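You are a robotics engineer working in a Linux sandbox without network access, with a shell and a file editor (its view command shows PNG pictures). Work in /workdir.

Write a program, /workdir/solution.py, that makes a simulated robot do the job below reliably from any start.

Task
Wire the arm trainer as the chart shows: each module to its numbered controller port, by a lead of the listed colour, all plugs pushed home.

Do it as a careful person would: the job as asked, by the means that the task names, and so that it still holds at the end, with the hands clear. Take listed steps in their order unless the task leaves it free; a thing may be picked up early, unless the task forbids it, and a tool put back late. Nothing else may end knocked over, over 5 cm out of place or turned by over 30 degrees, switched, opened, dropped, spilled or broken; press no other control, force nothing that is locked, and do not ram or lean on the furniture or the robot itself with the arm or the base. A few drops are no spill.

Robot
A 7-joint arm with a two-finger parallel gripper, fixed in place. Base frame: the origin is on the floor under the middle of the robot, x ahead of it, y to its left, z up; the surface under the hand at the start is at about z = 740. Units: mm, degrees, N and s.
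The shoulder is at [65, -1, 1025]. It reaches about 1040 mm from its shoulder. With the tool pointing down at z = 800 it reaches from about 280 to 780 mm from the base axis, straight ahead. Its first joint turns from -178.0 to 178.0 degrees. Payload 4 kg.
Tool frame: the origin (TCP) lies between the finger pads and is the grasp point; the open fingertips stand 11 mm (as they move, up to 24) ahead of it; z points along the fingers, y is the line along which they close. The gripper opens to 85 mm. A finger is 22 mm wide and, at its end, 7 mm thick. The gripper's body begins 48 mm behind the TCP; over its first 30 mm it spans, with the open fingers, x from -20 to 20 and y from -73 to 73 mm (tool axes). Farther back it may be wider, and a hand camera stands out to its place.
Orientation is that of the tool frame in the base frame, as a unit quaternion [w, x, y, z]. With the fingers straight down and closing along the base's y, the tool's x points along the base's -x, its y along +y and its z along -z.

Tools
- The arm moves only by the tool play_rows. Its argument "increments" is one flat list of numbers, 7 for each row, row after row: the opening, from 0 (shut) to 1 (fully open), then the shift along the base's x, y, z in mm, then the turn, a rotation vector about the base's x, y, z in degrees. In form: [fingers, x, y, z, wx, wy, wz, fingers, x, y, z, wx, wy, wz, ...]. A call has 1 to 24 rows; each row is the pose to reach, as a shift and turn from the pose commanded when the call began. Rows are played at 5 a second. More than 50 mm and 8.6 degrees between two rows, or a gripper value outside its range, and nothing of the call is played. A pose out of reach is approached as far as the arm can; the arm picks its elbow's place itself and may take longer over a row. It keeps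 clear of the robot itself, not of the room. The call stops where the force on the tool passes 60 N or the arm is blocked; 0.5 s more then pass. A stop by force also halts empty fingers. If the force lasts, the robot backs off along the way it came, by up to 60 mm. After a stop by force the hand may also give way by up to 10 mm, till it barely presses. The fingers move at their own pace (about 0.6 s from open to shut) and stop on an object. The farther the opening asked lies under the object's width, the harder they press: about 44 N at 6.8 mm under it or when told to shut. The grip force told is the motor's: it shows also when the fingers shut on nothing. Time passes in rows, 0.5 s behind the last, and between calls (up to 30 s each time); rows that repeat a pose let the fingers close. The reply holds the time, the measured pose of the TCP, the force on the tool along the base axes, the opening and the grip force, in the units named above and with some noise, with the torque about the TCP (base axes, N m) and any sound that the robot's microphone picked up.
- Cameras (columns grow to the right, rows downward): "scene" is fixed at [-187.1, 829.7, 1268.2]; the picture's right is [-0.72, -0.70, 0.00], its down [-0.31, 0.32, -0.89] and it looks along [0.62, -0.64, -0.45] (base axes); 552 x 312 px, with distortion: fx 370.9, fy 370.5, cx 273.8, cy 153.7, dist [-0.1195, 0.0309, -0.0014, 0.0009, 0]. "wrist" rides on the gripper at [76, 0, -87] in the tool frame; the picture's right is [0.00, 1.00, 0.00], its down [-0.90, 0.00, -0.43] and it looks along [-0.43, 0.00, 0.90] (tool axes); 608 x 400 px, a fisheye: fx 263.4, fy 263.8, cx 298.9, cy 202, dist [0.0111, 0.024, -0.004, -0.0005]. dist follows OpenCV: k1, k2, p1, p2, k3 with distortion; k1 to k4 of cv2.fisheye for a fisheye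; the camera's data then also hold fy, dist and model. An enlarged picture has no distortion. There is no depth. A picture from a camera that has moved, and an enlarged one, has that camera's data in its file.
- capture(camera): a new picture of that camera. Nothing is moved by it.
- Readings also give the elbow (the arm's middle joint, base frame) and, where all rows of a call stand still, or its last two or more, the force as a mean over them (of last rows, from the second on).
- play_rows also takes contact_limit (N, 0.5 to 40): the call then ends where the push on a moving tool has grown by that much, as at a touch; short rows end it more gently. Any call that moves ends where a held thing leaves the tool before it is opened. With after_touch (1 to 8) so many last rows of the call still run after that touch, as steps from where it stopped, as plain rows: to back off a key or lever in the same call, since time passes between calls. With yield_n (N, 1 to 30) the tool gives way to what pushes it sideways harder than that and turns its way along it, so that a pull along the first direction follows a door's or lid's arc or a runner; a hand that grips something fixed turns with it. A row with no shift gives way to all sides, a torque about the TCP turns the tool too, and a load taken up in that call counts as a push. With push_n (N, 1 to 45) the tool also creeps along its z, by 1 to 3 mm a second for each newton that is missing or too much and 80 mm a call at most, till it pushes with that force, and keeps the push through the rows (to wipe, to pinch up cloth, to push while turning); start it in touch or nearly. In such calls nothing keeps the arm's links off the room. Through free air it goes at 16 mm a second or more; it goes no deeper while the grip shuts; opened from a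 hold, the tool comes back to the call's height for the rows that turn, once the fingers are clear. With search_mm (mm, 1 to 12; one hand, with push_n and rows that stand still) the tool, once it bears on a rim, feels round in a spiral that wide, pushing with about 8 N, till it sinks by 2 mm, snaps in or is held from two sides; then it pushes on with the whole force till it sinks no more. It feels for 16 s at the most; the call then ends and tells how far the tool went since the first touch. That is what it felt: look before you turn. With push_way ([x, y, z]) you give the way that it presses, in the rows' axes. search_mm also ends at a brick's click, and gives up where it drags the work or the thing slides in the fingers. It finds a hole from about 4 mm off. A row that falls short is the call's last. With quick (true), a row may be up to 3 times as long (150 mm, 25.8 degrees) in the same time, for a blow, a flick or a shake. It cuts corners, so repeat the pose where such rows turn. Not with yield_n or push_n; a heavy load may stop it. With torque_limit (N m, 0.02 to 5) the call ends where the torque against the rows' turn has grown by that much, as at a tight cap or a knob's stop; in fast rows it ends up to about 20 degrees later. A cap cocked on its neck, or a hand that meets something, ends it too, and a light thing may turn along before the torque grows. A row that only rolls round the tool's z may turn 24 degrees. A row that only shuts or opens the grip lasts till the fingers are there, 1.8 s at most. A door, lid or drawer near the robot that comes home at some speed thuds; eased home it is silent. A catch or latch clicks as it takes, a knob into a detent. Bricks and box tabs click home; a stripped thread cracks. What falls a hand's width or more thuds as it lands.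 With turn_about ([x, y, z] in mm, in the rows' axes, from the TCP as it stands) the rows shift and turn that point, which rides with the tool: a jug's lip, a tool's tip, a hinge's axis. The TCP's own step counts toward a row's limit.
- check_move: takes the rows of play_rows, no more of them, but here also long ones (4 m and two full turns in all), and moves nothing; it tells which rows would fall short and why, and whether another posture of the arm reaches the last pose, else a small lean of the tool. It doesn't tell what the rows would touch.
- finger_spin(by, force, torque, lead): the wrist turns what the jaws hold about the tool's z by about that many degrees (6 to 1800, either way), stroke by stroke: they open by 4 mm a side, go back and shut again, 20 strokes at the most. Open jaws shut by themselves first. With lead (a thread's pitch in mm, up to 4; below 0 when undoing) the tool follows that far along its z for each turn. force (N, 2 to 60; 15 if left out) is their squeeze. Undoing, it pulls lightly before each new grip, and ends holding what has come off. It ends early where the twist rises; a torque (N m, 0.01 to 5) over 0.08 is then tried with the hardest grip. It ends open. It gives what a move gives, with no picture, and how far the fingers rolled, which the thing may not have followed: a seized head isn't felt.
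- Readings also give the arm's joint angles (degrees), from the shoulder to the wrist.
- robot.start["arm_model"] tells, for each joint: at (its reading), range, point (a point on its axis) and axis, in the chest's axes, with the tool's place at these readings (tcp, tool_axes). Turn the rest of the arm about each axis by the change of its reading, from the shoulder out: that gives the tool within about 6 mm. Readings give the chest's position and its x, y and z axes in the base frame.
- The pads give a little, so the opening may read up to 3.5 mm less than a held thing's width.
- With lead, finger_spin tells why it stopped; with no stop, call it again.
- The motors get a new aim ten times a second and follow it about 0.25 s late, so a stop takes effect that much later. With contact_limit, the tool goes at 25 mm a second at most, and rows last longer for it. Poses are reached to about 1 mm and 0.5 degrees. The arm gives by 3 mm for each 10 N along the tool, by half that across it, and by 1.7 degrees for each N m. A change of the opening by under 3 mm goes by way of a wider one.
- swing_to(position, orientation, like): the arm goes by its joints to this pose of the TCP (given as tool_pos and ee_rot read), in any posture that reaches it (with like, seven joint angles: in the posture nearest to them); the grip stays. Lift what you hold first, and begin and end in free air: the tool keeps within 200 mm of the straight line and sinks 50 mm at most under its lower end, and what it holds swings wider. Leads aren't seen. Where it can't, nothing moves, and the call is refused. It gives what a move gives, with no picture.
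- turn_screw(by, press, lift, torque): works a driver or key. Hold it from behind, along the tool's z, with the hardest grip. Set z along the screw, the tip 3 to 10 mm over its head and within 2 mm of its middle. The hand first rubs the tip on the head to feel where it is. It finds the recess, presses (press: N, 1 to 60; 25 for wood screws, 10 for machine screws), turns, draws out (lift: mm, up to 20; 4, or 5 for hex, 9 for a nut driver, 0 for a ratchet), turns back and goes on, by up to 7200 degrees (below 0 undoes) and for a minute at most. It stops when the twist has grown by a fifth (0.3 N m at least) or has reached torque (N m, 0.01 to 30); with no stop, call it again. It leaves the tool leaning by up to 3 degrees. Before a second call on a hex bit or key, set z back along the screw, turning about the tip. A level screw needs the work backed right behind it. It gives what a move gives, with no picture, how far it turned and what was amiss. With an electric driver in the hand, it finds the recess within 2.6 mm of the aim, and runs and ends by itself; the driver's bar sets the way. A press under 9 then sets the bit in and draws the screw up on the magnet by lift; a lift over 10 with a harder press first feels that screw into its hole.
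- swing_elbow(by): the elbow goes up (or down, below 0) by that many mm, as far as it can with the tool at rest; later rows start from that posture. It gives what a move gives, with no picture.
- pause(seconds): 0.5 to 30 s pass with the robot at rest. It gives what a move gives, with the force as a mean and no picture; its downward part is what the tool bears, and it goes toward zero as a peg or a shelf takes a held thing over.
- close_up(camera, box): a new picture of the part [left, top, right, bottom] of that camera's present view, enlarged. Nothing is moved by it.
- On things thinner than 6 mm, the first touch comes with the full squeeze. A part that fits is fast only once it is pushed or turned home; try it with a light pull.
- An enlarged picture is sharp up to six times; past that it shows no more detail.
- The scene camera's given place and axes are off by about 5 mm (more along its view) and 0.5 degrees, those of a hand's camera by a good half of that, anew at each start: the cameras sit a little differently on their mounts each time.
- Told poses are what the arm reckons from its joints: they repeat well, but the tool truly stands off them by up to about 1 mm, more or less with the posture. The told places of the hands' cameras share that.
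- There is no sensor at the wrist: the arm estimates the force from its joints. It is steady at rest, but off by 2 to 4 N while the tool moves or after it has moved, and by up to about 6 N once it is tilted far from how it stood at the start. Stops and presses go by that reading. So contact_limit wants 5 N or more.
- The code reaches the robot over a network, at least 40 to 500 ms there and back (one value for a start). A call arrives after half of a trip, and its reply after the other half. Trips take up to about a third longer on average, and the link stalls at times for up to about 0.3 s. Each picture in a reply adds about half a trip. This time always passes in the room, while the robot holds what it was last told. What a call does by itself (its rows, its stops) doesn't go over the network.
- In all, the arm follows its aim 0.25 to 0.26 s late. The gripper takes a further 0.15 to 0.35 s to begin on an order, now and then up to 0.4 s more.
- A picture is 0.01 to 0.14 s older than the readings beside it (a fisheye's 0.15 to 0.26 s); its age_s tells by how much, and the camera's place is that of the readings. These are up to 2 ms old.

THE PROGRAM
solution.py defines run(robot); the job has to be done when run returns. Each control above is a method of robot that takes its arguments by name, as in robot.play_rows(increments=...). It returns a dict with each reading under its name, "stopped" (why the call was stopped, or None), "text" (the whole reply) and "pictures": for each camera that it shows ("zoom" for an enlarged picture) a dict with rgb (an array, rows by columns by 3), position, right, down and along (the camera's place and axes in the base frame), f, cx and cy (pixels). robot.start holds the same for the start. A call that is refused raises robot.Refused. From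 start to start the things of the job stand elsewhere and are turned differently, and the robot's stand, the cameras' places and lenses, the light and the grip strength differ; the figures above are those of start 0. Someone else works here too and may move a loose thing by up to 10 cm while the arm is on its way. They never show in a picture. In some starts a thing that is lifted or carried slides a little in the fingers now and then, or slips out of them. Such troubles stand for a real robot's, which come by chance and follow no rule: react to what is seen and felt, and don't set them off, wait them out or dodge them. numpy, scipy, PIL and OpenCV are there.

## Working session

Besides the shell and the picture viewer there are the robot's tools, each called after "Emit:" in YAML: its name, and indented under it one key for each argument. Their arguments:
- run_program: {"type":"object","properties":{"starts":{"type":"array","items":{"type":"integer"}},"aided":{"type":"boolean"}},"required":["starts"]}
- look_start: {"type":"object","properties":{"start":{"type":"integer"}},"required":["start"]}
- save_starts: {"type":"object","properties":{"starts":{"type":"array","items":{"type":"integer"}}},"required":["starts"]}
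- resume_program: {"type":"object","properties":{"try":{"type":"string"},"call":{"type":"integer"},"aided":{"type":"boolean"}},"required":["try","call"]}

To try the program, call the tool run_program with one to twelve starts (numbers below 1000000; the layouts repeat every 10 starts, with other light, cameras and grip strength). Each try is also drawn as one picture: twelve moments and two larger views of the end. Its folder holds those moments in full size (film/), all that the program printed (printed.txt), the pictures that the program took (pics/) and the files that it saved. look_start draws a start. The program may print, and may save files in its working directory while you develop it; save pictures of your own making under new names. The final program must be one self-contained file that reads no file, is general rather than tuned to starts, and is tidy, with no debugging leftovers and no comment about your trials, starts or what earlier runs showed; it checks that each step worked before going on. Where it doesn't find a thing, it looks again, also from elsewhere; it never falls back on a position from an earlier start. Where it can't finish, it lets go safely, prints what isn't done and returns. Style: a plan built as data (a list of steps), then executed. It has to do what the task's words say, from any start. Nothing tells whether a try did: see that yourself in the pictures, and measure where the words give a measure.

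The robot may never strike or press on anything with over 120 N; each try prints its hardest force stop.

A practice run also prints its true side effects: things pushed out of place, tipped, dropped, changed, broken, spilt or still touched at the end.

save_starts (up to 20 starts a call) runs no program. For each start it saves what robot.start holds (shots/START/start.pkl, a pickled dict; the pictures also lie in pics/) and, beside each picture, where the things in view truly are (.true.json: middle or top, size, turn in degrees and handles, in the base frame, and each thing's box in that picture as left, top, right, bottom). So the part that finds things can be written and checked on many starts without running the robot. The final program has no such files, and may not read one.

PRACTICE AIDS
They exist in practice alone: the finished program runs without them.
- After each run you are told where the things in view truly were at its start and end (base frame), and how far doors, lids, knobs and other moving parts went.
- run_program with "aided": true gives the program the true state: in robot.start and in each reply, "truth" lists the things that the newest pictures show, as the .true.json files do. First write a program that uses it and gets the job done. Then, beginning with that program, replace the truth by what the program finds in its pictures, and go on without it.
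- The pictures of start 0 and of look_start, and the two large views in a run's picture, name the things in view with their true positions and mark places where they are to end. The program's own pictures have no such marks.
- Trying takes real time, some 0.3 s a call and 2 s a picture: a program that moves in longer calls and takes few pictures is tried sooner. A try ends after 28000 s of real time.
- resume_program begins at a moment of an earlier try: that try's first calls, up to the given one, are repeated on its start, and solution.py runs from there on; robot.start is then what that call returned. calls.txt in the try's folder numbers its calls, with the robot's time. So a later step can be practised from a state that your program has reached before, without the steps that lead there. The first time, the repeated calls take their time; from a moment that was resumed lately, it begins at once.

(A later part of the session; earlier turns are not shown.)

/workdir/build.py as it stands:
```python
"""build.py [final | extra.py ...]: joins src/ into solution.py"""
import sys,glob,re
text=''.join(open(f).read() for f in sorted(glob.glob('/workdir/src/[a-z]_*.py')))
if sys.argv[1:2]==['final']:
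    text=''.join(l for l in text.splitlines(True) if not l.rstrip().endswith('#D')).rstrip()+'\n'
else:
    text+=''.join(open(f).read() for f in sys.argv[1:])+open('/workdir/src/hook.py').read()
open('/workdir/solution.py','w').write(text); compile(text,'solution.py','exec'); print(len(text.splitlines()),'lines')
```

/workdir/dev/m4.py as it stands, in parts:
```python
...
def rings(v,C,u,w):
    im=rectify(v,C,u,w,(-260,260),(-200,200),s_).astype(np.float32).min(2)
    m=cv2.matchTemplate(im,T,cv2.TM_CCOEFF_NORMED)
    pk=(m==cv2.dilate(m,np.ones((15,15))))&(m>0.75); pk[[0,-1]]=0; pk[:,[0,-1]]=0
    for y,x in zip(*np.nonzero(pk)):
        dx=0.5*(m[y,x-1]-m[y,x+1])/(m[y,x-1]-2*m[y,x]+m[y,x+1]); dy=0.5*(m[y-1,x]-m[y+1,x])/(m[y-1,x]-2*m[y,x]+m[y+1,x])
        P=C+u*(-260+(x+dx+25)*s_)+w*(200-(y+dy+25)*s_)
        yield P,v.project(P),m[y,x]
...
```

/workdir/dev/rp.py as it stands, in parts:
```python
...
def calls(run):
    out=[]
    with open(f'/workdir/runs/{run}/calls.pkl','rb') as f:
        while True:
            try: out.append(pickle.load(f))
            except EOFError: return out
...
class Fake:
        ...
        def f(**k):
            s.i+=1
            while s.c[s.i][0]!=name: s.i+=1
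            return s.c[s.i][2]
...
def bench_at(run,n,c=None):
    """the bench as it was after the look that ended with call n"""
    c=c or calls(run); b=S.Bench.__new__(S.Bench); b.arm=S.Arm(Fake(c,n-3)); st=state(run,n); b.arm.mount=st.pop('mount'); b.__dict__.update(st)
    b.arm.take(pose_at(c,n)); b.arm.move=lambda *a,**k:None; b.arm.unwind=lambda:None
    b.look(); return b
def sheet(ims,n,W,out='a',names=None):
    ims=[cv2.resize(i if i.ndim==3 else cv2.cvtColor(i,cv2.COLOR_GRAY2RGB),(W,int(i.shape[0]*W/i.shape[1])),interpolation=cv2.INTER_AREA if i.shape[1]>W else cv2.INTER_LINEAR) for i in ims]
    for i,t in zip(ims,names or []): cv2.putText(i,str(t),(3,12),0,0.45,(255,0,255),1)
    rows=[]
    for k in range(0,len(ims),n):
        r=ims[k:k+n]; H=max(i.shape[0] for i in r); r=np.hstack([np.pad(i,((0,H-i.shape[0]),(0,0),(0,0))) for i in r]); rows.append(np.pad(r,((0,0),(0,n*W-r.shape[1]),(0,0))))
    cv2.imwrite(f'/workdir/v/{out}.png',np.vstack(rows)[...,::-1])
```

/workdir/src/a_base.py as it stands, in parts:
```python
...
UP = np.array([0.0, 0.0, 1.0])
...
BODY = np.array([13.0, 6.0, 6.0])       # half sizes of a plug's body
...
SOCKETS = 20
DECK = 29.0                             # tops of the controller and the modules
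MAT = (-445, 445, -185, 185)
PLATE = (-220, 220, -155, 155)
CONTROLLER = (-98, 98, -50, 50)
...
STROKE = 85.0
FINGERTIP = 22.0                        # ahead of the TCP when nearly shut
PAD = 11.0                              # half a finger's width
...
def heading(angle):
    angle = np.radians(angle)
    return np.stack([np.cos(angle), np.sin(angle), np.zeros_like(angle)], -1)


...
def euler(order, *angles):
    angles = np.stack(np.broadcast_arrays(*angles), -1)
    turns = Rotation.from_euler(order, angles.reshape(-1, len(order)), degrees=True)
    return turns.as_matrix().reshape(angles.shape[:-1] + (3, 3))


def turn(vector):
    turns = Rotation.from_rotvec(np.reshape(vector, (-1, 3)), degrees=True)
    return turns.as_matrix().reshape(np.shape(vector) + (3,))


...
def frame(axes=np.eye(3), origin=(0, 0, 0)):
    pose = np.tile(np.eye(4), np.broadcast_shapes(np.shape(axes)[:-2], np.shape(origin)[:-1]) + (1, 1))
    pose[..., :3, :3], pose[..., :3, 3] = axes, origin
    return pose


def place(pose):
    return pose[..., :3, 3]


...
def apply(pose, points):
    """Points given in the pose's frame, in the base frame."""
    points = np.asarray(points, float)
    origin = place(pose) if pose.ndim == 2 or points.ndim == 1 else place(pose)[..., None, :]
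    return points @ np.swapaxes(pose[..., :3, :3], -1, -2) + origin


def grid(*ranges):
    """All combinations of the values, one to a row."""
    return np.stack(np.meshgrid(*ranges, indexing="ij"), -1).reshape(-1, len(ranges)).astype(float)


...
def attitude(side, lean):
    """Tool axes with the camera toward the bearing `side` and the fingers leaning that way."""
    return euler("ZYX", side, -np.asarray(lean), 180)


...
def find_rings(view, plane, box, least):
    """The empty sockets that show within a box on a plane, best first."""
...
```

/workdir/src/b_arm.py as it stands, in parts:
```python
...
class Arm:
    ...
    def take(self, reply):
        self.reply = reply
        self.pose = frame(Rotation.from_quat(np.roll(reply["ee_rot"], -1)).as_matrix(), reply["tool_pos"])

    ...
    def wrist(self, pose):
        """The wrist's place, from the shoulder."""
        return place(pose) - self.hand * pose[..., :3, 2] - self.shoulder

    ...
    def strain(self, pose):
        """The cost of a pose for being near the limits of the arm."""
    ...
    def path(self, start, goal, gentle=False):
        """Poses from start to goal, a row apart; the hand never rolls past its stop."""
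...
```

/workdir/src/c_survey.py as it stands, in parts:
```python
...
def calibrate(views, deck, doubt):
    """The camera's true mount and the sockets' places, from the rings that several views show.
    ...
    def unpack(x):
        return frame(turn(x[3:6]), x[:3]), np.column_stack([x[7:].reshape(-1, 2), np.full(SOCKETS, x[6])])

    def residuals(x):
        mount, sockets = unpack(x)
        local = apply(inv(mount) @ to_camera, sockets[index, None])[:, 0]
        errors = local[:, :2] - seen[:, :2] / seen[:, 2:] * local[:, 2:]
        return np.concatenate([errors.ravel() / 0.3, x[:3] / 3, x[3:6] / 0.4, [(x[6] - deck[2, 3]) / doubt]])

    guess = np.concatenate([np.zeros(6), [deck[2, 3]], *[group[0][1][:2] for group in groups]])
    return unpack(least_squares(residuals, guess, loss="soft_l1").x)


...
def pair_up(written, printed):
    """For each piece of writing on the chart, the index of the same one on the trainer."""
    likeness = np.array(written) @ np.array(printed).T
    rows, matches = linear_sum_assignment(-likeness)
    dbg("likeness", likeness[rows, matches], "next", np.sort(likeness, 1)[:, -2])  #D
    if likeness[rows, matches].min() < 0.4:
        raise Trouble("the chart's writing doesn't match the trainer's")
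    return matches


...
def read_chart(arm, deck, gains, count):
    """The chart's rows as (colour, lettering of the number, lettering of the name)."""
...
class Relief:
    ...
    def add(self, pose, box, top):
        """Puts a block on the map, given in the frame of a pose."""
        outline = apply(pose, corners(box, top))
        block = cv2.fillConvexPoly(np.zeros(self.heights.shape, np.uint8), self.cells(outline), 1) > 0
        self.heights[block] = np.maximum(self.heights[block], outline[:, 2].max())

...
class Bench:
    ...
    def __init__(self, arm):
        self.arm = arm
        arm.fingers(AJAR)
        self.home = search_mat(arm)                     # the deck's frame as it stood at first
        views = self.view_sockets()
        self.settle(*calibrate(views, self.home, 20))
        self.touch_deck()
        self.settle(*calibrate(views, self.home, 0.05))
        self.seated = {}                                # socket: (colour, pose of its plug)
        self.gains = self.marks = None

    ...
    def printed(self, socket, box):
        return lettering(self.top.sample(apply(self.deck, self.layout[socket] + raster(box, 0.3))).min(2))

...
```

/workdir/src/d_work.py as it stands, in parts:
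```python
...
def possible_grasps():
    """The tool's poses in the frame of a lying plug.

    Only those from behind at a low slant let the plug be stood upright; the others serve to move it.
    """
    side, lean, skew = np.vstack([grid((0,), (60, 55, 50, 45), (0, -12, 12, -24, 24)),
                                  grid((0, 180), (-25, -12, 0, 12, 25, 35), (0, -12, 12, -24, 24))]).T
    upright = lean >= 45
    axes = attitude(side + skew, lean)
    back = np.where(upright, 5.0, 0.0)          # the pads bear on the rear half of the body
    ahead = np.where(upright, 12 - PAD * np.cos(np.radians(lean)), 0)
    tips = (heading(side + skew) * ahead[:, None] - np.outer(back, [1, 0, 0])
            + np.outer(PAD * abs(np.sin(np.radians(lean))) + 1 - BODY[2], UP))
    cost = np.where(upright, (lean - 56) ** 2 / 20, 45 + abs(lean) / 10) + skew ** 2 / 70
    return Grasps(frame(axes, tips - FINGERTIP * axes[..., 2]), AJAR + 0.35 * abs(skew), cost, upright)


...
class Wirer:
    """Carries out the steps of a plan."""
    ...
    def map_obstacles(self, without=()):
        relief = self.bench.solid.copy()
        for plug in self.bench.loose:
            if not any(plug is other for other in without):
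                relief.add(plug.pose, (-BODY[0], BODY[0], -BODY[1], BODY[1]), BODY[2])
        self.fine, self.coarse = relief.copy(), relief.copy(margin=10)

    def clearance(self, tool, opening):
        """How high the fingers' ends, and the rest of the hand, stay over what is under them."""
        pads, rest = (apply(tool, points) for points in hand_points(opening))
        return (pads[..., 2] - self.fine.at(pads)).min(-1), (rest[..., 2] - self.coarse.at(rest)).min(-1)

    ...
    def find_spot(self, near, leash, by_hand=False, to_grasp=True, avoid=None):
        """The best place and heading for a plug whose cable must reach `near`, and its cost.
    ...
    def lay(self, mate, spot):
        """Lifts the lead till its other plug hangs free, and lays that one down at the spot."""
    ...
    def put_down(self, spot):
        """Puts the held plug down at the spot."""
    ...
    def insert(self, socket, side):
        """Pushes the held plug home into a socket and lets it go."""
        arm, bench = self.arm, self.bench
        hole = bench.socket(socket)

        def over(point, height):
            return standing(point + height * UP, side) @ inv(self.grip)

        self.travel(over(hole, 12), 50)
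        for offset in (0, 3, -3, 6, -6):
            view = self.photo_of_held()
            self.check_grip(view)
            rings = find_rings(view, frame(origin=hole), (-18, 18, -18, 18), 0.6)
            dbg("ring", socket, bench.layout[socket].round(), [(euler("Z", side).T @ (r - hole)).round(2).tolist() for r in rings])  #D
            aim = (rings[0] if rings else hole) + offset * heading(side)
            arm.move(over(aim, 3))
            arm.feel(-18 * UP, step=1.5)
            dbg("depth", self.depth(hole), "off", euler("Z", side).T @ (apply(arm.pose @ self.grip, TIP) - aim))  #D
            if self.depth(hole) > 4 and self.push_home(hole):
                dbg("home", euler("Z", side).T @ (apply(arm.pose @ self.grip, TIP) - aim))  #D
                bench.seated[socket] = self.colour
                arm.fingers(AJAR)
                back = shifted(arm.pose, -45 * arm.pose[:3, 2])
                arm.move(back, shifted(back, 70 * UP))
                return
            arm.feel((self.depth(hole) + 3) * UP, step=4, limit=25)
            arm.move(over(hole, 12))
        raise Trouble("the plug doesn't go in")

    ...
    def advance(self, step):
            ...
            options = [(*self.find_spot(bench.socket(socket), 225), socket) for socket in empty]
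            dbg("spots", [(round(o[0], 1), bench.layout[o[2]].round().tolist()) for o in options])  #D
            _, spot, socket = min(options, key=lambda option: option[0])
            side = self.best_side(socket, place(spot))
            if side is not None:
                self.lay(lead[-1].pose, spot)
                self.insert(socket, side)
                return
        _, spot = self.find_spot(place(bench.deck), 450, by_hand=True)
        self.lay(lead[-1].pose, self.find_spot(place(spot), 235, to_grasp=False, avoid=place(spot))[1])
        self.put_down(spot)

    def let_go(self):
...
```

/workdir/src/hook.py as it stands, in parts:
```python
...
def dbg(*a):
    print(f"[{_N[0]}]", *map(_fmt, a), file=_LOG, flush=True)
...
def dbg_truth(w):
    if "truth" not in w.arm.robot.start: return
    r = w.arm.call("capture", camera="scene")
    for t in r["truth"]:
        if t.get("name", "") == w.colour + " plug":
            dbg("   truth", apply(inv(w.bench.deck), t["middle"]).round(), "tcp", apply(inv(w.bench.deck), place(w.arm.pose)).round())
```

View /workdir/v/a.png

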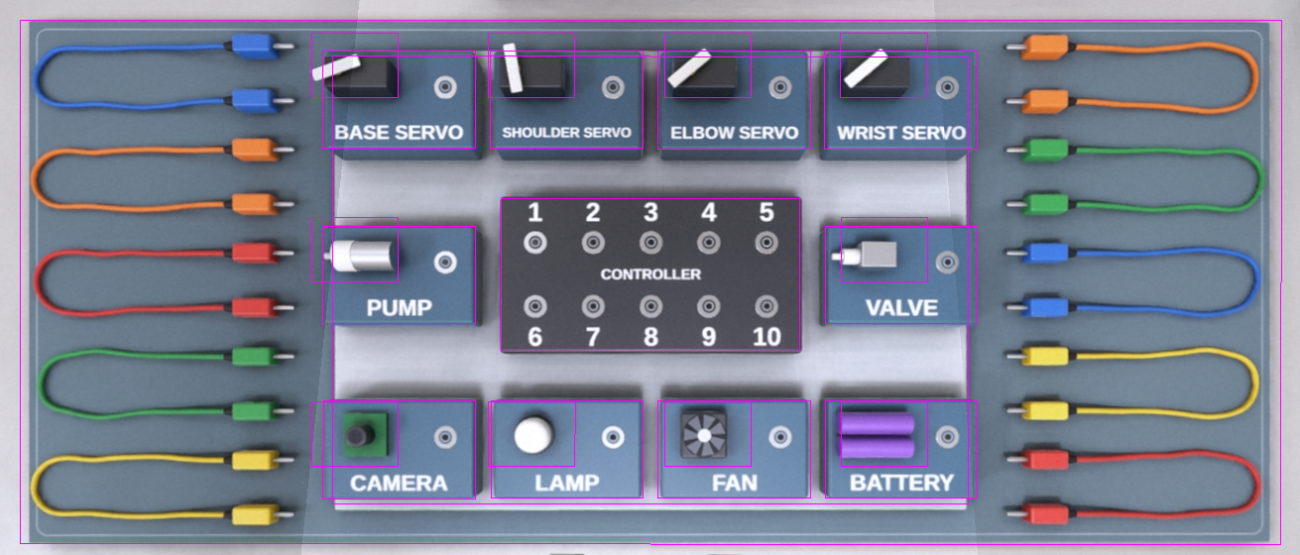

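```bash
cd /workdir; python - <<'E'
p='src/a_base.py'; s=open(p).read()
s=s.replace("MAT = (-445, 445, -185, 185)","MAT = (-437, 437, -183, 183)").replace("PLATE = (-220, 220, -155, 155)","PLATE = (-220, 220, -160, 160)")
open(p,'w').write(s)
p='src/d_work.py'; s=open(p).read()
s=s.replace('''    side, lean, skew = np.vstack([grid((0,), (60, 55, 50, 45), (0, -12, 12, -24, 24)),
                                  grid((0, 180), (-25, -12, 0, 12, 25, 35), (0, -12, 12, -24, 24))]).T
    upright = lean >= 45
''','''    skews = (0, -12, 12, -24, 24, -34, 34)
    side, lean, skew = np.vstack([grid((0,), (60, 55, 50, 45), skews[:5]),
                                  grid((0,), (-25, -12, 0, 12, 25, 35), skews),
                                  grid((180,), (-25, -12, 0, 12, 25, 35, 45, 55), skews)]).T
    upright = (side == 0) & (lean >= 45)
''')
s=s.replace('''    back = np.where(upright, 5.0, 0.0)          # the pads bear on the rear half of the body
    ahead = np.where(upright, 12 - PAD * np.cos(np.radians(lean)), 0)
''','''    back = np.where(upright, 5.0, 0.0)          # the pads bear on the rear half of the body
    ahead = np.where(upright, 12 - PAD * np.cos(np.radians(lean)), 10 * np.sin(np.radians(lean)))
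''')
s=s.replace('''        _, spot = self.find_spot(place(bench.deck), 450, by_hand=True)
        self.lay(lead[-1].pose, self.find_spot(place(spot), 235, to_grasp=False, avoid=place(spot))[1])
        self.put_down(spot)
''','''        options = []
        for by_hand in (True, False):                   # either plug may be the one that is picked up next
            cost, good = self.find_spot(place(bench.deck), 450, by_hand)
            more, spare = self.find_spot(place(good), 235, not by_hand, to_grasp=False, avoid=place(good))
            options.append((cost + 0.5 * more, *((spare, good) if by_hand else (good, spare))))
        dbg("options", [round(o[0], 1) for o in options])  #D
        _, for_hanging, for_held = min(options, key=lambda option: option[0])
        self.lay(lead[-1].pose, for_hanging)
        self.put_down(for_held)
''')
open(p,'w').write(s)
p='src/hook.py'; s=open(p).read()
s=s.replace('t["middle"]','t["centre"]').replace('for t in r["truth"]:','for t in (r["truth"]["things"] if isinstance(r["truth"], dict) else r["truth"]):')
open(p,'w').write(s)
E
cat > dev/first.py <<'E'
_mp = make_plan
def make_plan(bench, wiring):
    plan = _mp(bench, wiring)
    dbg("PLAN", [s.title[4:6] for s in plan])
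    return plan[:3]
E
python build.py dev/first.py; sed -i 's/^im=b.top.*//; /^for box/,$d' /tmp/t.py; python /tmp/t.py | grep ":"
```

```text
1321 lines
7:8 7:5 15:7 10:2 5:0 5:1 10:2 7:3 27:46 4:27 18:21 76:45 76:45 27:46 27:46 90:48 27:46 90:48 90:56 103:72 0.05
12:13 7:10 10:6 5:3 5:1 10:2 5:0 5:0 5:0 14:14 76:45 76:45 76:45 83:46 76:45 83:46 27:46 90:48 90:48 103:72 0.04
10:8 5:5 5:3 5:1 5:0 5:0 10:2 5:0 10:4 4:24 76:45 90:48 90:48 83:46 83:46 90:48 98:53 92:52 97:169 110:185 0.04
5:7 10:5 5:3 5:1 6:3 5:0 5:0 5:0 10:6 12:141 76:45 76:45 76:47 83:46 90:48 90:48 90:53 99:51 117:184 108:181 0.04
```

Emit:
run_program:
  starts: [10,17]
  aided: true

```text
start 10: the program ran to its end; ended at 71 s after 38 calls; force stops 0; side effects: none; picture: runs/009_start10/film.png
truly, at the start (base frame, mm): orange lead middle [334.0, 578.0, 753.0]; orange plug middle [386.0, 497.0, 756.0], turned -40.0 degrees; orange plug middle [413.0, 523.0, 756.0], turned -50.0 degrees; orange lead middle [894.0, 101.0, 753.0]; orange plug middle [815.0, 155.0, 756.0], turned -43.0 degrees; orange plug middle [842.0, 182.0, 756.0], turned -48.0 degrees; yellow lead middle [178.0, 428.0, 753.0]; yellow plug middle [230.0, 347.0, 756.0], turned -40.0 degrees; yellow plug middle [257.0, 373.0, 756.0], turned -50.0 degrees; yellow lead middle [738.0, -49.0, 753.0]; yellow plug middle [660.0, 5.0, 756.0], turned -43.0 degrees; yellow plug middle [687.0, 32.0, 756.0], turned -48.0 degrees; blue lead middle [386.0, 628.0, 753.0]; blue plug middle [437.0, 547.0, 756.0], turned -39.0 degrees; blue plug middle [465.0, 573.0, 756.0], turned -48.0 degrees; blue lead middle [790.0, 1.0, 753.0]
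truly, at the end (base frame, mm): orange lead middle [334.0, 578.0, 753.0]; orange plug middle [386.0, 497.0, 756.0], turned -42.0 degrees; orange plug middle [413.0, 523.0, 756.0], turned -51.0 degrees; orange lead middle [894.0, 101.0, 753.0]; orange plug middle [815.0, 155.0, 756.0], turned -41.0 degrees; orange plug middle [842.0, 182.0, 756.0], turned -46.0 degrees; yellow lead middle [178.0, 428.0, 753.0]; yellow plug middle [230.0, 347.0, 756.0], turned -42.0 degrees; yellow plug middle [257.0, 373.0, 756.0], turned -51.0 degrees; yellow lead middle [738.0, -49.0, 753.0]; yellow plug middle [660.0, 5.0, 756.0], turned -41.0 degrees; yellow plug middle [687.0, 32.0, 756.0], turned -46.0 degrees; blue lead middle [386.0, 628.0, 753.0]; blue plug middle [437.0, 547.0, 756.0], turned -41.0 degrees; blue plug middle [465.0, 573.0, 756.0], turned -50.0 degrees; blue lead middle [790.0, 1.0, 753.0]
Not done: nothing is wired, since the chart's writing doesn't match the trainer's.

start 17: the program ran to its end; ended at 62 s after 37 calls; force stops 0; side effects: none; picture: runs/009_start17/film.png
truly, at the start (base frame, mm): orange lead middle [403.0, 499.0, 753.0]; orange plug middle [457.0, 419.0, 756.0], turned -38.0 degrees; orange plug middle [484.0, 446.0, 756.0], turned -48.0 degrees; orange lead middle [976.0, 37.0, 753.0]; orange plug middle [896.0, 90.0, 756.0], turned -41.0 degrees; orange plug middle [923.0, 117.0, 756.0], turned -46.0 degrees; yellow lead middle [252.0, 345.0, 753.0]; yellow plug middle [306.0, 265.0, 756.0], turned -38.0 degrees; yellow plug middle [333.0, 292.0, 756.0], turned -48.0 degrees; yellow lead middle [825.0, -117.0, 753.0]; yellow plug middle [771.0, -37.0, 756.0], turned -46.0 degrees; blue lead middle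 [453.0, 550.0, 753.0]; blue plug middle [508.0, 471.0, 756.0], turned -37.0 degrees; blue plug middle [534.0, 498.0, 756.0], turned -46.0 degrees; blue lead middle [876.0, -65.0, 753.0]; blue plug middle [795.0, -13.0, 756.0], turned -40.0 degrees
truly, at the end (base frame, mm): orange lead middle [403.0, 499.0, 753.0]; orange plug middle [457.0, 419.0, 756.0], turned -39.0 degrees; orange plug middle [484.0, 446.0, 756.0], turned -49.0 degrees; orange lead middle [976.0, 37.0, 753.0]; orange plug middle [896.0, 90.0, 756.0], turned -40.0 degrees; orange plug middle [923.0, 117.0, 756.0], turned -45.0 degrees; yellow lead middle [252.0, 345.0, 753.0]; yellow plug middle [306.0, 265.0, 756.0], turned -39.0 degrees; yellow plug middle [333.0, 292.0, 756.0], turned -49.0 degrees; yellow lead middle [825.0, -117.0, 753.0]; yellow plug middle [745.0, -65.0, 756.0], turned -40.0 degrees; blue lead middle [453.0, 550.0, 753.0]; blue plug middle [508.0, 471.0, 756.0], turned -38.0 degrees; blue plug middle [534.0, 498.0, 756.0], turned -47.0 degrees; blue lead middle [876.0, -65.0, 753.0]; blue plug middle [795.0, -13.0, 756.0], turned -39.0 degrees
Not done: nothing is wired, since the chart's writing doesn't match the trainer's.
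```

```bash
cd /workdir; grep -hv "\.\. " runs/009_start1?/log.txt | cut -c1-200 | grep -v "deck \[.*marks"| head -24; cat > /tmp/t.py <<'E'
import sys,time; sys.path.insert(0,'/workdir/dev')
from rp import *
S.dbg=lambda *a:None; S.dbg2=S.dbg
c=calls('009_start17'); n=int(sorted(f for f in os.listdir('/workdir/runs/009_start17') if f.startswith('state'))[0][5:9]); b=bench_at('009_start17',n,c)
ims=[]; L=S.lettering
def let(x):
    ims.append(cv2.resize(x.astype(np.uint8),(240,40))); o=L(x); ims[-1]=np.vstack([ims[-1],cv2.resize(cv2.normalize(o.reshape(24,96),None,0,255,cv2.NORM_MINMAX).astype(np.uint8),(240,30))]); return o
S.lettering=let
[b.printed(s,S.MODULE_LABEL) for s in b.modules]; [b.printed(s,(-16,16,9,28) if b.layout[s,1]>0 else (-16,16,-28,-9)) for s in b.ports]
b.arm.take(c[n+1][2]); S.read_chart(b.arm,b.home,b.gains,10)
sheet(ims,10,130)
E
python /tmp/t.py
```

```text
[13] mount [-1.45, -1.04, -8.12] [0.1, 0.03, -0.1] deck [536.9, 264.46, 779.36] -45.90
[15] felt 2.44 [536.6, 264.9, 803.8]
[16] mount [-1.41, -0.65, -7.78] [0.24, 0.02, -0.09] deck [536.92, 264.45, 780.8] -45.91
[17] SWING [450.9, 182.1, 1067.9] from [450.9, 182.1, 1067.9] [134.6, -27.5, 87.1, 99.4, 29.8, 67.1, -7.9]
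[24] likeness [0.24, 0.92, 0.88, 0.89, 0.8, 0.89, 0.92, 0.89, 0.91, 0.54] next [0.32, 0.58, 0.6, 0.4, 0.63, 0.82, 0.57, 0.8, 0.78, 0.33]
[24] chart the chart's writing doesn't match the trainer's
[31] likeness [0.22, 0.91, 0.86, 0.89, 0.84, 0.93, 0.95, 0.89, 0.91, 0.57] next [0.35, 0.55, 0.57, 0.47, 0.66, 0.81, 0.56, 0.82, 0.77, 0.24]
[31] chart the chart's writing doesn't match the trainer's
[38] likeness [0.35, 0.9, 0.89, 0.87, 0.81, 0.91, 0.92, 0.96, 0.89, 0.67] next [0.4, 0.53, 0.63, 0.47, 0.68, 0.82, 0.59, 0.8, 0.79, 0.23]
[38] chart the chart's writing doesn't match the trainer's
[38] END cpu 9.37 real 97.02
[13] mount [3.1, -1.21, 4.64] [0.24, -0.28, 0.16] deck [613.49, 191.49, 779.09] -44.25
[15] felt 2.81 [614.0, 191.8, 803.9]
[16] mount [3.19, -0.98, 5.99] [0.4, -0.3, 0.18] deck [613.54, 191.5, 780.9] -44.25
[23] likeness [0.27, 0.89, 0.94, 0.9, 0.91, 0.95, 0.94, 0.98, 0.92, 0.6] next [0.37, 0.58, 0.61, 0.53, 0.68, 0.84, 0.52, 0.83, 0.78, 0.34]
[23] chart the chart's writing doesn't match the trainer's
[30] likeness [0.27, 0.88, 0.92, 0.92, 0.87, 0.91, 0.91, 0.97, 0.89, 0.69] next [0.41, 0.59, 0.64, 0.52, 0.62, 0.81, 0.58, 0.86, 0.81, 0.26]
[30] chart the chart's writing doesn't match the trainer's
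[37] likeness [0.26, 0.94, 0.91, 0.91, 0.87, 0.92, 0.95, 0.95, 0.89, 0.52] next [0.39, 0.6, 0.64, 0.52, 0.68, 0.84, 0.59, 0.84, 0.77, 0.33]
[37] chart the chart's writing doesn't match the trainer's
[37] END cpu 10.08 real 89.00
```

View /workdir/v/a.png

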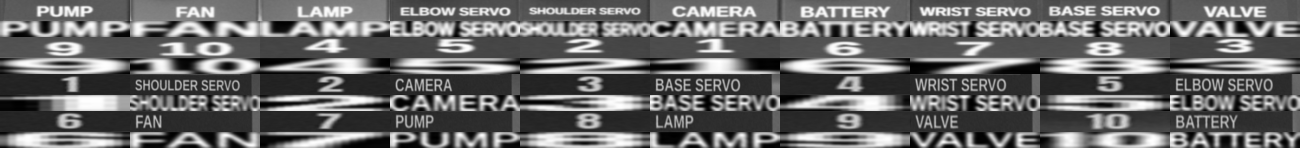

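```bash
cd /workdir; python - <<'E'
p='src/a_base.py'; s=open(p).read()
s=s.replace("FINGERTIP = 22.0 ","FINGERTIP = 23.8 ").replace("DECK = 29.0                             # tops of the controller and the modules\n","DECK = 30.0                             # tops of the controller and the modules\nRING_DEPTH = 0.7                        # a socket's ring shows this far under the deck\n")
open(p,'w').write(s)
p='src/c_survey.py'; s=open(p).read()
s=s.replace("    if likeness[rows, matches].min() < 0.4:","    if np.sort(likeness[rows, matches])[1] < 0.35:      # the last one is told by being left over")
s=s.replace('''        return frame(turn(x[3:6]), x[:3]), np.column_stack([x[7:].reshape(-1, 2), np.full(SOCKETS, x[6])])''','''        heights = np.full(SOCKETS, deck[2, 3] + doubt * x[6])
        return frame(turn(x[3:6]), x[:3]), np.column_stack([x[7:].reshape(-1, 2), heights])''')
s=s.replace("sockets[index, None])[:, 0]","sockets[index, None] - RING_DEPTH * UP)[:, 0]")
s=s.replace("[(x[6] - deck[2, 3]) / doubt]])","x[6:7]])").replace("[np.zeros(6), [deck[2, 3]], *","[np.zeros(7), *").replace("calibrate(views, self.home, 0.05)","calibrate(views, self.home, 0)")
open(p,'w').write(s)
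p='src/d_work.py'; s=open(p).read()
s=s.replace("12 - PAD * np.cos","13.2 - PAD * np.cos").replace("find_rings(view, frame(origin=hole),","find_rings(view, frame(origin=hole - RING_DEPTH * UP),").replace("aim = (rings[0] if rings else hole)","aim = (rings[0] + RING_DEPTH * UP if rings else hole)")
open(p,'w').write(s)
E
python build.py dev/first.py; cat > /tmp/t.py <<'E'
import sys,time; sys.path.insert(0,'/workdir/dev')
from rp import *
S.dbg=lambda *a:None; S.dbg2=S.dbg
b=bench_at('008_start17',21); w=S.Wirer(b.arm,b); D=inv(b.deck)
p=[p for p in b.loose if norm(S.apply(D,S.place(p.pose))[:2]-[275,125])<9][0]; w.map_obstacles([p])
for lean in (25,35,45,55):
  for skew in (24,34,45):
    for bank in (0,15):
      for sg in (1,):
        ax=S.euler('X',-bank)@S.attitude(180+sg*skew,lean); tool=p.pose@S.frame(ax,S.heading(180+sg*skew)*10*np.sin(np.radians(lean))+S.UP*(11*np.sin(np.radians(lean))-5)-23.8*ax[:,2])
        print(lean,skew,bank,norm(b.arm.wrist(tool)).round(),b.arm.strain(tool).round(),np.round(w.clearance(tool,25+.35*skew)),end=' | ')
  print()
E
python /tmp/t.py
```

```text
1323 lines
25 24 0 725.0 111.0 [-2. 21.] | 25 24 15 661.0 0.0 [-11.  10.] | 25 34 0 714.0 8.0 [-2. 21.] | 25 34 15 653.0 0.0 [-11.   9.] | 25 45 0 707.0 5.0 [ 1. 14.] | 25 45 15 648.0 0.0 [-6.  9.] | 
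35 24 0 683.0 0.0 [-3.  7.] | 35 24 15 626.0 0.0 [-12.   7.] | 35 34 0 668.0 0.0 [-3.  9.] | 35 34 15 614.0 0.0 [-12.   6.] | 35 45 0 658.0 0.0 [1. 9.] | 35 45 15 608.0 0.0 [-5.  5.] | 
45 24 0 649.0 0.0 [ -4. -11.] | 45 24 15 602.0 0.0 [-13.   3.] | 45 34 0 629.0 0.0 [-4.  3.] | 45 34 15 585.0 0.0 [-13. -21.] | 45 45 0 616.0 0.0 [1. 3.] | 45 45 15 577.0 0.0 [ -6. -20.] | 
55 24 0 624.0 0.0 [ -5. -30.] | 55 24 15 590.0 0.0 [-14. -24.] | 55 34 0 600.0 0.0 [-5. -8.] | 55 34 15 570.0 0.0 [-14. -43.] | 55 45 0 585.0 0.0 [ 1. -8.] | 55 45 15 561.0 0.0 [ -9. -45.] | 
```

```bash
cd /workdir; python - <<'E'
p='src/d_work.py'; s=open(p).read()
s=s.replace('''                relief.add(plug.pose, (-BODY[0], BODY[0], -BODY[1], BODY[1]), BODY[2])''','''                relief.add(plug.pose, (-BODY[0], BODY[0], -BODY[1], BODY[1]), 0)    # it may be brushed''')
open(p,'w').write(s)
E
python build.py dev/first.py
```

```text
1323 lines
```

Emit:
run_program:
  starts: [10,17]
  aided: true

```text
start 10: the program ran to its end; ended at 362 s after 195 calls; force stops 1, the hardest at 98 N; side effects: wr panel is still touched; wr green0 lead a is still touched; wr green0 lead is still touched; picture: runs/010_start10/film.png
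truly, at the start (base frame, mm): orange lead middle [334.0, 578.0, 753.0]; orange plug middle [386.0, 497.0, 756.0], turned -40.0 degrees; orange plug middle [413.0, 523.0, 756.0], turned -50.0 degrees; orange lead middle [894.0, 101.0, 753.0]; orange plug middle [815.0, 155.0, 756.0], turned -43.0 degrees; orange plug middle [842.0, 182.0, 756.0], turned -48.0 degrees; yellow lead middle [178.0, 428.0, 753.0]; yellow plug middle [230.0, 347.0, 756.0], turned -40.0 degrees; yellow plug middle [257.0, 373.0, 756.0], turned -50.0 degrees; yellow lead middle [738.0, -49.0, 753.0]; yellow plug middle [660.0, 5.0, 756.0], turned -43.0 degrees; yellow plug middle [687.0, 32.0, 756.0], turned -48.0 degrees; blue lead middle [386.0, 628.0, 753.0]; blue plug middle [437.0, 547.0, 756.0], turned -39.0 degrees; blue plug middle [465.0, 573.0, 756.0], turned -48.0 degrees; blue lead middle [790.0, 1.0, 753.0]
truly, at the end (base frame, mm): orange lead middle [894.0, 101.0, 753.0]; orange plug middle [815.0, 155.0, 756.0], turned 5.0 degrees; orange plug middle [842.0, 182.0, 756.0], turned -3.0 degrees; yellow lead middle [178.0, 428.0, 753.0]; yellow plug middle [230.0, 347.0, 756.0], turned -94.0 degrees; yellow plug middle [257.0, 373.0, 756.0], turned -93.0 degrees; yellow lead middle [738.0, -49.0, 753.0]; yellow plug middle [660.0, 5.0, 756.0], turned 5.0 degrees; yellow plug middle [687.0, 32.0, 756.0], turned -3.0 degrees; blue lead middle [790.0, 1.0, 753.0]; blue plug middle [711.0, 55.0, 756.0], turned 5.0 degrees; blue plug middle [739.0, 82.0, 756.0], turned -4.0 degrees; green lead middle [462.0, 276.0, 805.0]; green plug middle [563.0, 265.0, 829.0], turned -120.0 degrees; green plug middle [442.0, 208.0, 790.0], turned -60.0 degrees; green lead middle [478.0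, 192.0, 801.0]
CRASH

start 17: the program ran to its end; ended at 1146 s after 652 calls; force stops 0; side effects: none; picture: runs/010_start17/film.png
truly, at the start (base frame, mm): orange lead middle [403.0, 499.0, 753.0]; orange plug middle [457.0, 419.0, 756.0], turned -38.0 degrees; orange plug middle [484.0, 446.0, 756.0], turned -48.0 degrees; orange lead middle [976.0, 37.0, 753.0]; orange plug middle [896.0, 90.0, 756.0], turned -41.0 degrees; orange plug middle [923.0, 117.0, 756.0], turned -46.0 degrees; yellow lead middle [252.0, 345.0, 753.0]; yellow plug middle [306.0, 265.0, 756.0], turned -38.0 degrees; yellow plug middle [333.0, 292.0, 756.0], turned -48.0 degrees; yellow lead middle [825.0, -117.0, 753.0]; yellow plug middle [771.0, -37.0, 756.0], turned -46.0 degrees; blue lead middle [453.0, 550.0, 753.0]; blue plug middle [508.0, 471.0, 756.0], turned -37.0 degrees; blue plug middle [534.0, 498.0, 756.0], turned -46.0 degrees; blue lead middle [876.0, -65.0, 753.0]; blue plug middle [795.0, -13.0, 756.0], turned -40.0 degrees
truly, at the end (base frame, mm): orange lead middle [403.0, 499.0, 753.0]; orange plug middle [457.0, 419.0, 756.0], turned -57.0 degrees; orange plug middle [484.0, 446.0, 756.0], turned -64.0 degrees; orange lead middle [575.0, 193.0, 815.0]; orange plug middle [613.0, 125.0, 788.0], turned 131.0 degrees; orange plug middle [576.0, 259.0, 790.0], turned 108.0 degrees; yellow lead middle [797.0, 207.0, 800.0]; yellow plug middle [762.0, 219.0, 790.0], turned 50.0 degrees; yellow plug middle [843.0, 101.0, 762.0], turned 2.0 degrees; yellow lead middle [825.0, -117.0, 753.0]; yellow plug middle [745.0, -65.0, 756.0], turned -32.0 degrees; yellow plug middle [772.0, -38.0, 756.0], turned -24.0 degrees; blue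 lead middle [453.0, 550.0, 753.0]; blue plug middle [508.0, 471.0, 756.0], turned -52.0 degrees; blue plug middle [534.0, 498.0, 756.0], turned -58.0 degrees; blue lead middle [876.0, -66.0, 753.0]
Not done: row 8 of the chart (green lead).
Not done: row 1 of the chart (orange lead).
Not done: row 5 of the chart (yellow lead).
```

```bash
cd /workdir; grep -v "\.\. " runs/010_start10/log.txt | grep -v "deck \[.*marks" | cut -c1-200 | head -70
```

```text
[13] mount [-1.33, -1.21, -7.3] [0.08, -0.01, 0.03] deck [536.92, 264.43, 779.46] -46.03
[15] felt 0.44 [536.5, 264.7, 803.7]
[16] mount [-1.3, -1.11, -7.1] [0.12, -0.01, 0.02] deck [536.93, 264.43, 779.9] -46.02
[17] SWING [450.9, 181.6, 1066.1] from [450.9, 181.6, 1066.1] [134.6, -27.5, 87.1, 99.8, 30.1, 66.8, -8.6]
[24] likeness [0.37, 0.9, 0.89, 0.85, 0.88, 0.9, 0.9, 0.89, 0.9, 0.65] next [0.38, 0.56, 0.56, 0.43, 0.6, 0.81, 0.54, 0.81, 0.72, 0.35]
[24] likeness [0.83, 0.93, 0.95, 0.91, 0.89, 0.9, 0.92, 0.93, 0.93, 0.93] next [0.12, 0.24, 0.29, 0.33, 0.18, 0.22, 0.32, 0.41, 0.05, 0.24]
[24] PLAN ['8 ', '1 ', '6 ', '5 ', '7 ', '2 ', '3 ', '10', '4 ', '9 ']
[24] STEP row 8 of the chart (green lead) [[-25.0, -107.0, 0.0], [0.0, -21.0, 0.0]] [274.0, 71.0, -24.0]
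[26] close flat [-0.59, -0.41, 0.0] 1.70 0.81 free [-1.9, -0.14, -0.99] [-0.32, -14.08, -0.17] 0.14
[26] pick green [276.46, 52.98, -24.99] head -179.82 grasp 20 47.50 0.00 (np.float64(1.5586144048777442), np.float64(30.710397471549186))
[30] options [np.float64(4.4), np.float64(1.4)]
[30] lay at [355.22, 68.57, -24.0] head 16.02
[37] put at [261.74, 75.39, -24.0] head -58.98
[47] close flat [0.13, -0.63, 0.0] 1.15 0.56 free [0.86, 0.05, -0.32] [-2.1, 24.17, 0.87] 0.20
[47] pick green [336.07, 67.24, -24.32] head 11.73 grasp 5 0.05 0.00 (np.float64(2.928872098287229), np.float64(26.499818028070308))
[51] held [-0.69, -0.21, -0.0] 0.54 tip [10.88, 0.21, 45.63]
[52] spots [(np.float64(4.7), [-25.0, -107.0, 0.0]), (np.float64(9.6), [0.0, -21.0, 0.0])]
[52] side 130 want -160.54 13.83
[52] lay at [25.18, 3.03, 6.0] head 16.03
[61] grip change 0.72 1.53 fit [0.15, -0.81, -0.74] -5.49 0.35
[61] SLID
[61] ring 12 [-25.0, -107.0, 0.0] [[-0.03, 0.03, -0.7]]
[63] depth 1.54 off [0.26, -1.02, -1.54]
[66] grip change 0.63 1.38 fit [0.52, -0.13, 0.7] 1.10 0.34
[66] ring 12 [-25.0, -107.0, 0.0] [[0.65, 0.33, -0.7]]
[68] depth 1.41 off [0.14, 0.4, -1.41]
[71] grip change 0.59 1.56 fit [0.34, -0.45, 0.59] 0.59 0.37
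[71] ring 12 [-25.0, -107.0, 0.0] [[0.45, 0.02, -0.7]]
[73] depth 1.41 off [0.66, -0.53, -1.41]
[76] grip change 0.48 1.23 fit [0.26, -0.19, 0.59] 0.64 0.34
[76] ring 12 [-25.0, -107.0, 0.0] [[0.18, 0.38, -0.7]]
[78] depth 1.47 off [1.04, -0.16, -1.47]
[81] grip change 0.65 1.47 fit [0.39, -0.24, 1.51] 0.96 0.37
[81] ring 12 [-25.0, -107.0, 0.0] [[0.53, 0.27, -0.7]]
[83] depth 1.67 off [0.54, 0.68, -1.67]
[85] TROUBLE the plug doesn't go in
[86] put at [50.79, -4.99, 6.0] head -13.97
[97] close flat [0.27, -0.28, 0.0] 0.42 0.45 free [0.04, 0.08, 0.27] [0.87, -13.43, 0.44] 0.19
[97] pick green [-275.37, -53.09, -24.0] head -0.16 grasp 5 -2.65 0.30 (np.float64(0.9999755859374773), np.float64(16.45594935410827))
[101] held [1.7, -0.14, 0.0] 0.66 tip [12.26, 0.14, 48.16]
[102] spots [(np.float64(8.3), [-25.0, -107.0, 0.0]), (np.float64(9.7), [0.0, -21.0, 0.0])]
[102] side 300 want -131.44 12.16
[102] lay at [-34.3, 10.66, 6.0] head -178.99
[111] grip change 0.46 1.05 fit [0.27, 0.49, 0.43] -1.49 0.10
[111] SLID
[111] ring 12 [-25.0, -107.0, 0.0] [[-0.41, -0.27, -0.7]]
[113] depth 9.95 off [0.65, -0.0, -9.95]
[114] push True 15.68 [-2.7, -3.2, 11.0]
[115] home [0.72, -0.13, -15.69]
[123] close flat [-0.05, 0.07, 0.0] -0.06 0.51 free [0.05, 0.05, -0.92] [0.36, 18.58, 0.74] 0.17
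[123] pick green [-94.06, -31.91, 6.0] head 88.79 grasp 34 42.00 0.00 (np.float64(0.9999755859374773), np.float64(36.79997558593743))
[127] put at [50.58, 12.06, 6.0] head 1.03
[137] close flat [-0.1, -0.31, 0.0] 1.47 0.48 free [0.23, 0.0, -0.16] [-1.3, -12.56, 0.12] 0.20
[137] pick green [45.15, 12.36, 6.0] head 27.88 grasp 11 5.51 0.00 (np.float64(0.9999755859374773), np.float64(13.688522463390882))
[141] held [0.61, -0.08, 0.0] 0.43 tip [14.49, 0.08, 45.75]
[142] side 100 want 27.81 5.79
[144] grip change 10.78 27.49 fit [-3.11, -1.25, 39.88] -3.33 4.34
[144] SLID
[144] ring 4 [0.0, -21.0, 0.0] [[-0.19, 0.29, -0.7]]
[146] depth 0.62 off [0.25, -0.25, -0.62]
[149] grip change 5.29 9.32 fit [8.76, 0.35, -34.15] -8.94 2.76
[149] SLID
[149] ring 4 [0.0, -21.0, 0.0] [[0.19, 0.28, -0.7]]
[151] depth 10.49 off [0.17, 0.09, -10.49]
[153] push False 15.21 [-3.9, 6.3, 22.4]
[157] TROUBLE the green plug isn't where it was
[158] put at [-19.15, 95.71, 6.0] head 106.02
[168] close flat [-1.55, 4.53, 0.0] 1.68 0.91 free [-3.16, 0.46, 14.99] [1.28, -0.12, -2.11] 0.07
[168] pick green [-21.77, 66.62, -1.01] head 97.62 grasp 10 5.41 0.00 (np.float64(0.2632213736214908), np.float64(12.602757727863946))
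[172] held [0.54, -0.62, 0.0] 0.22 tip [13.69, 0.62, 45.16]
```

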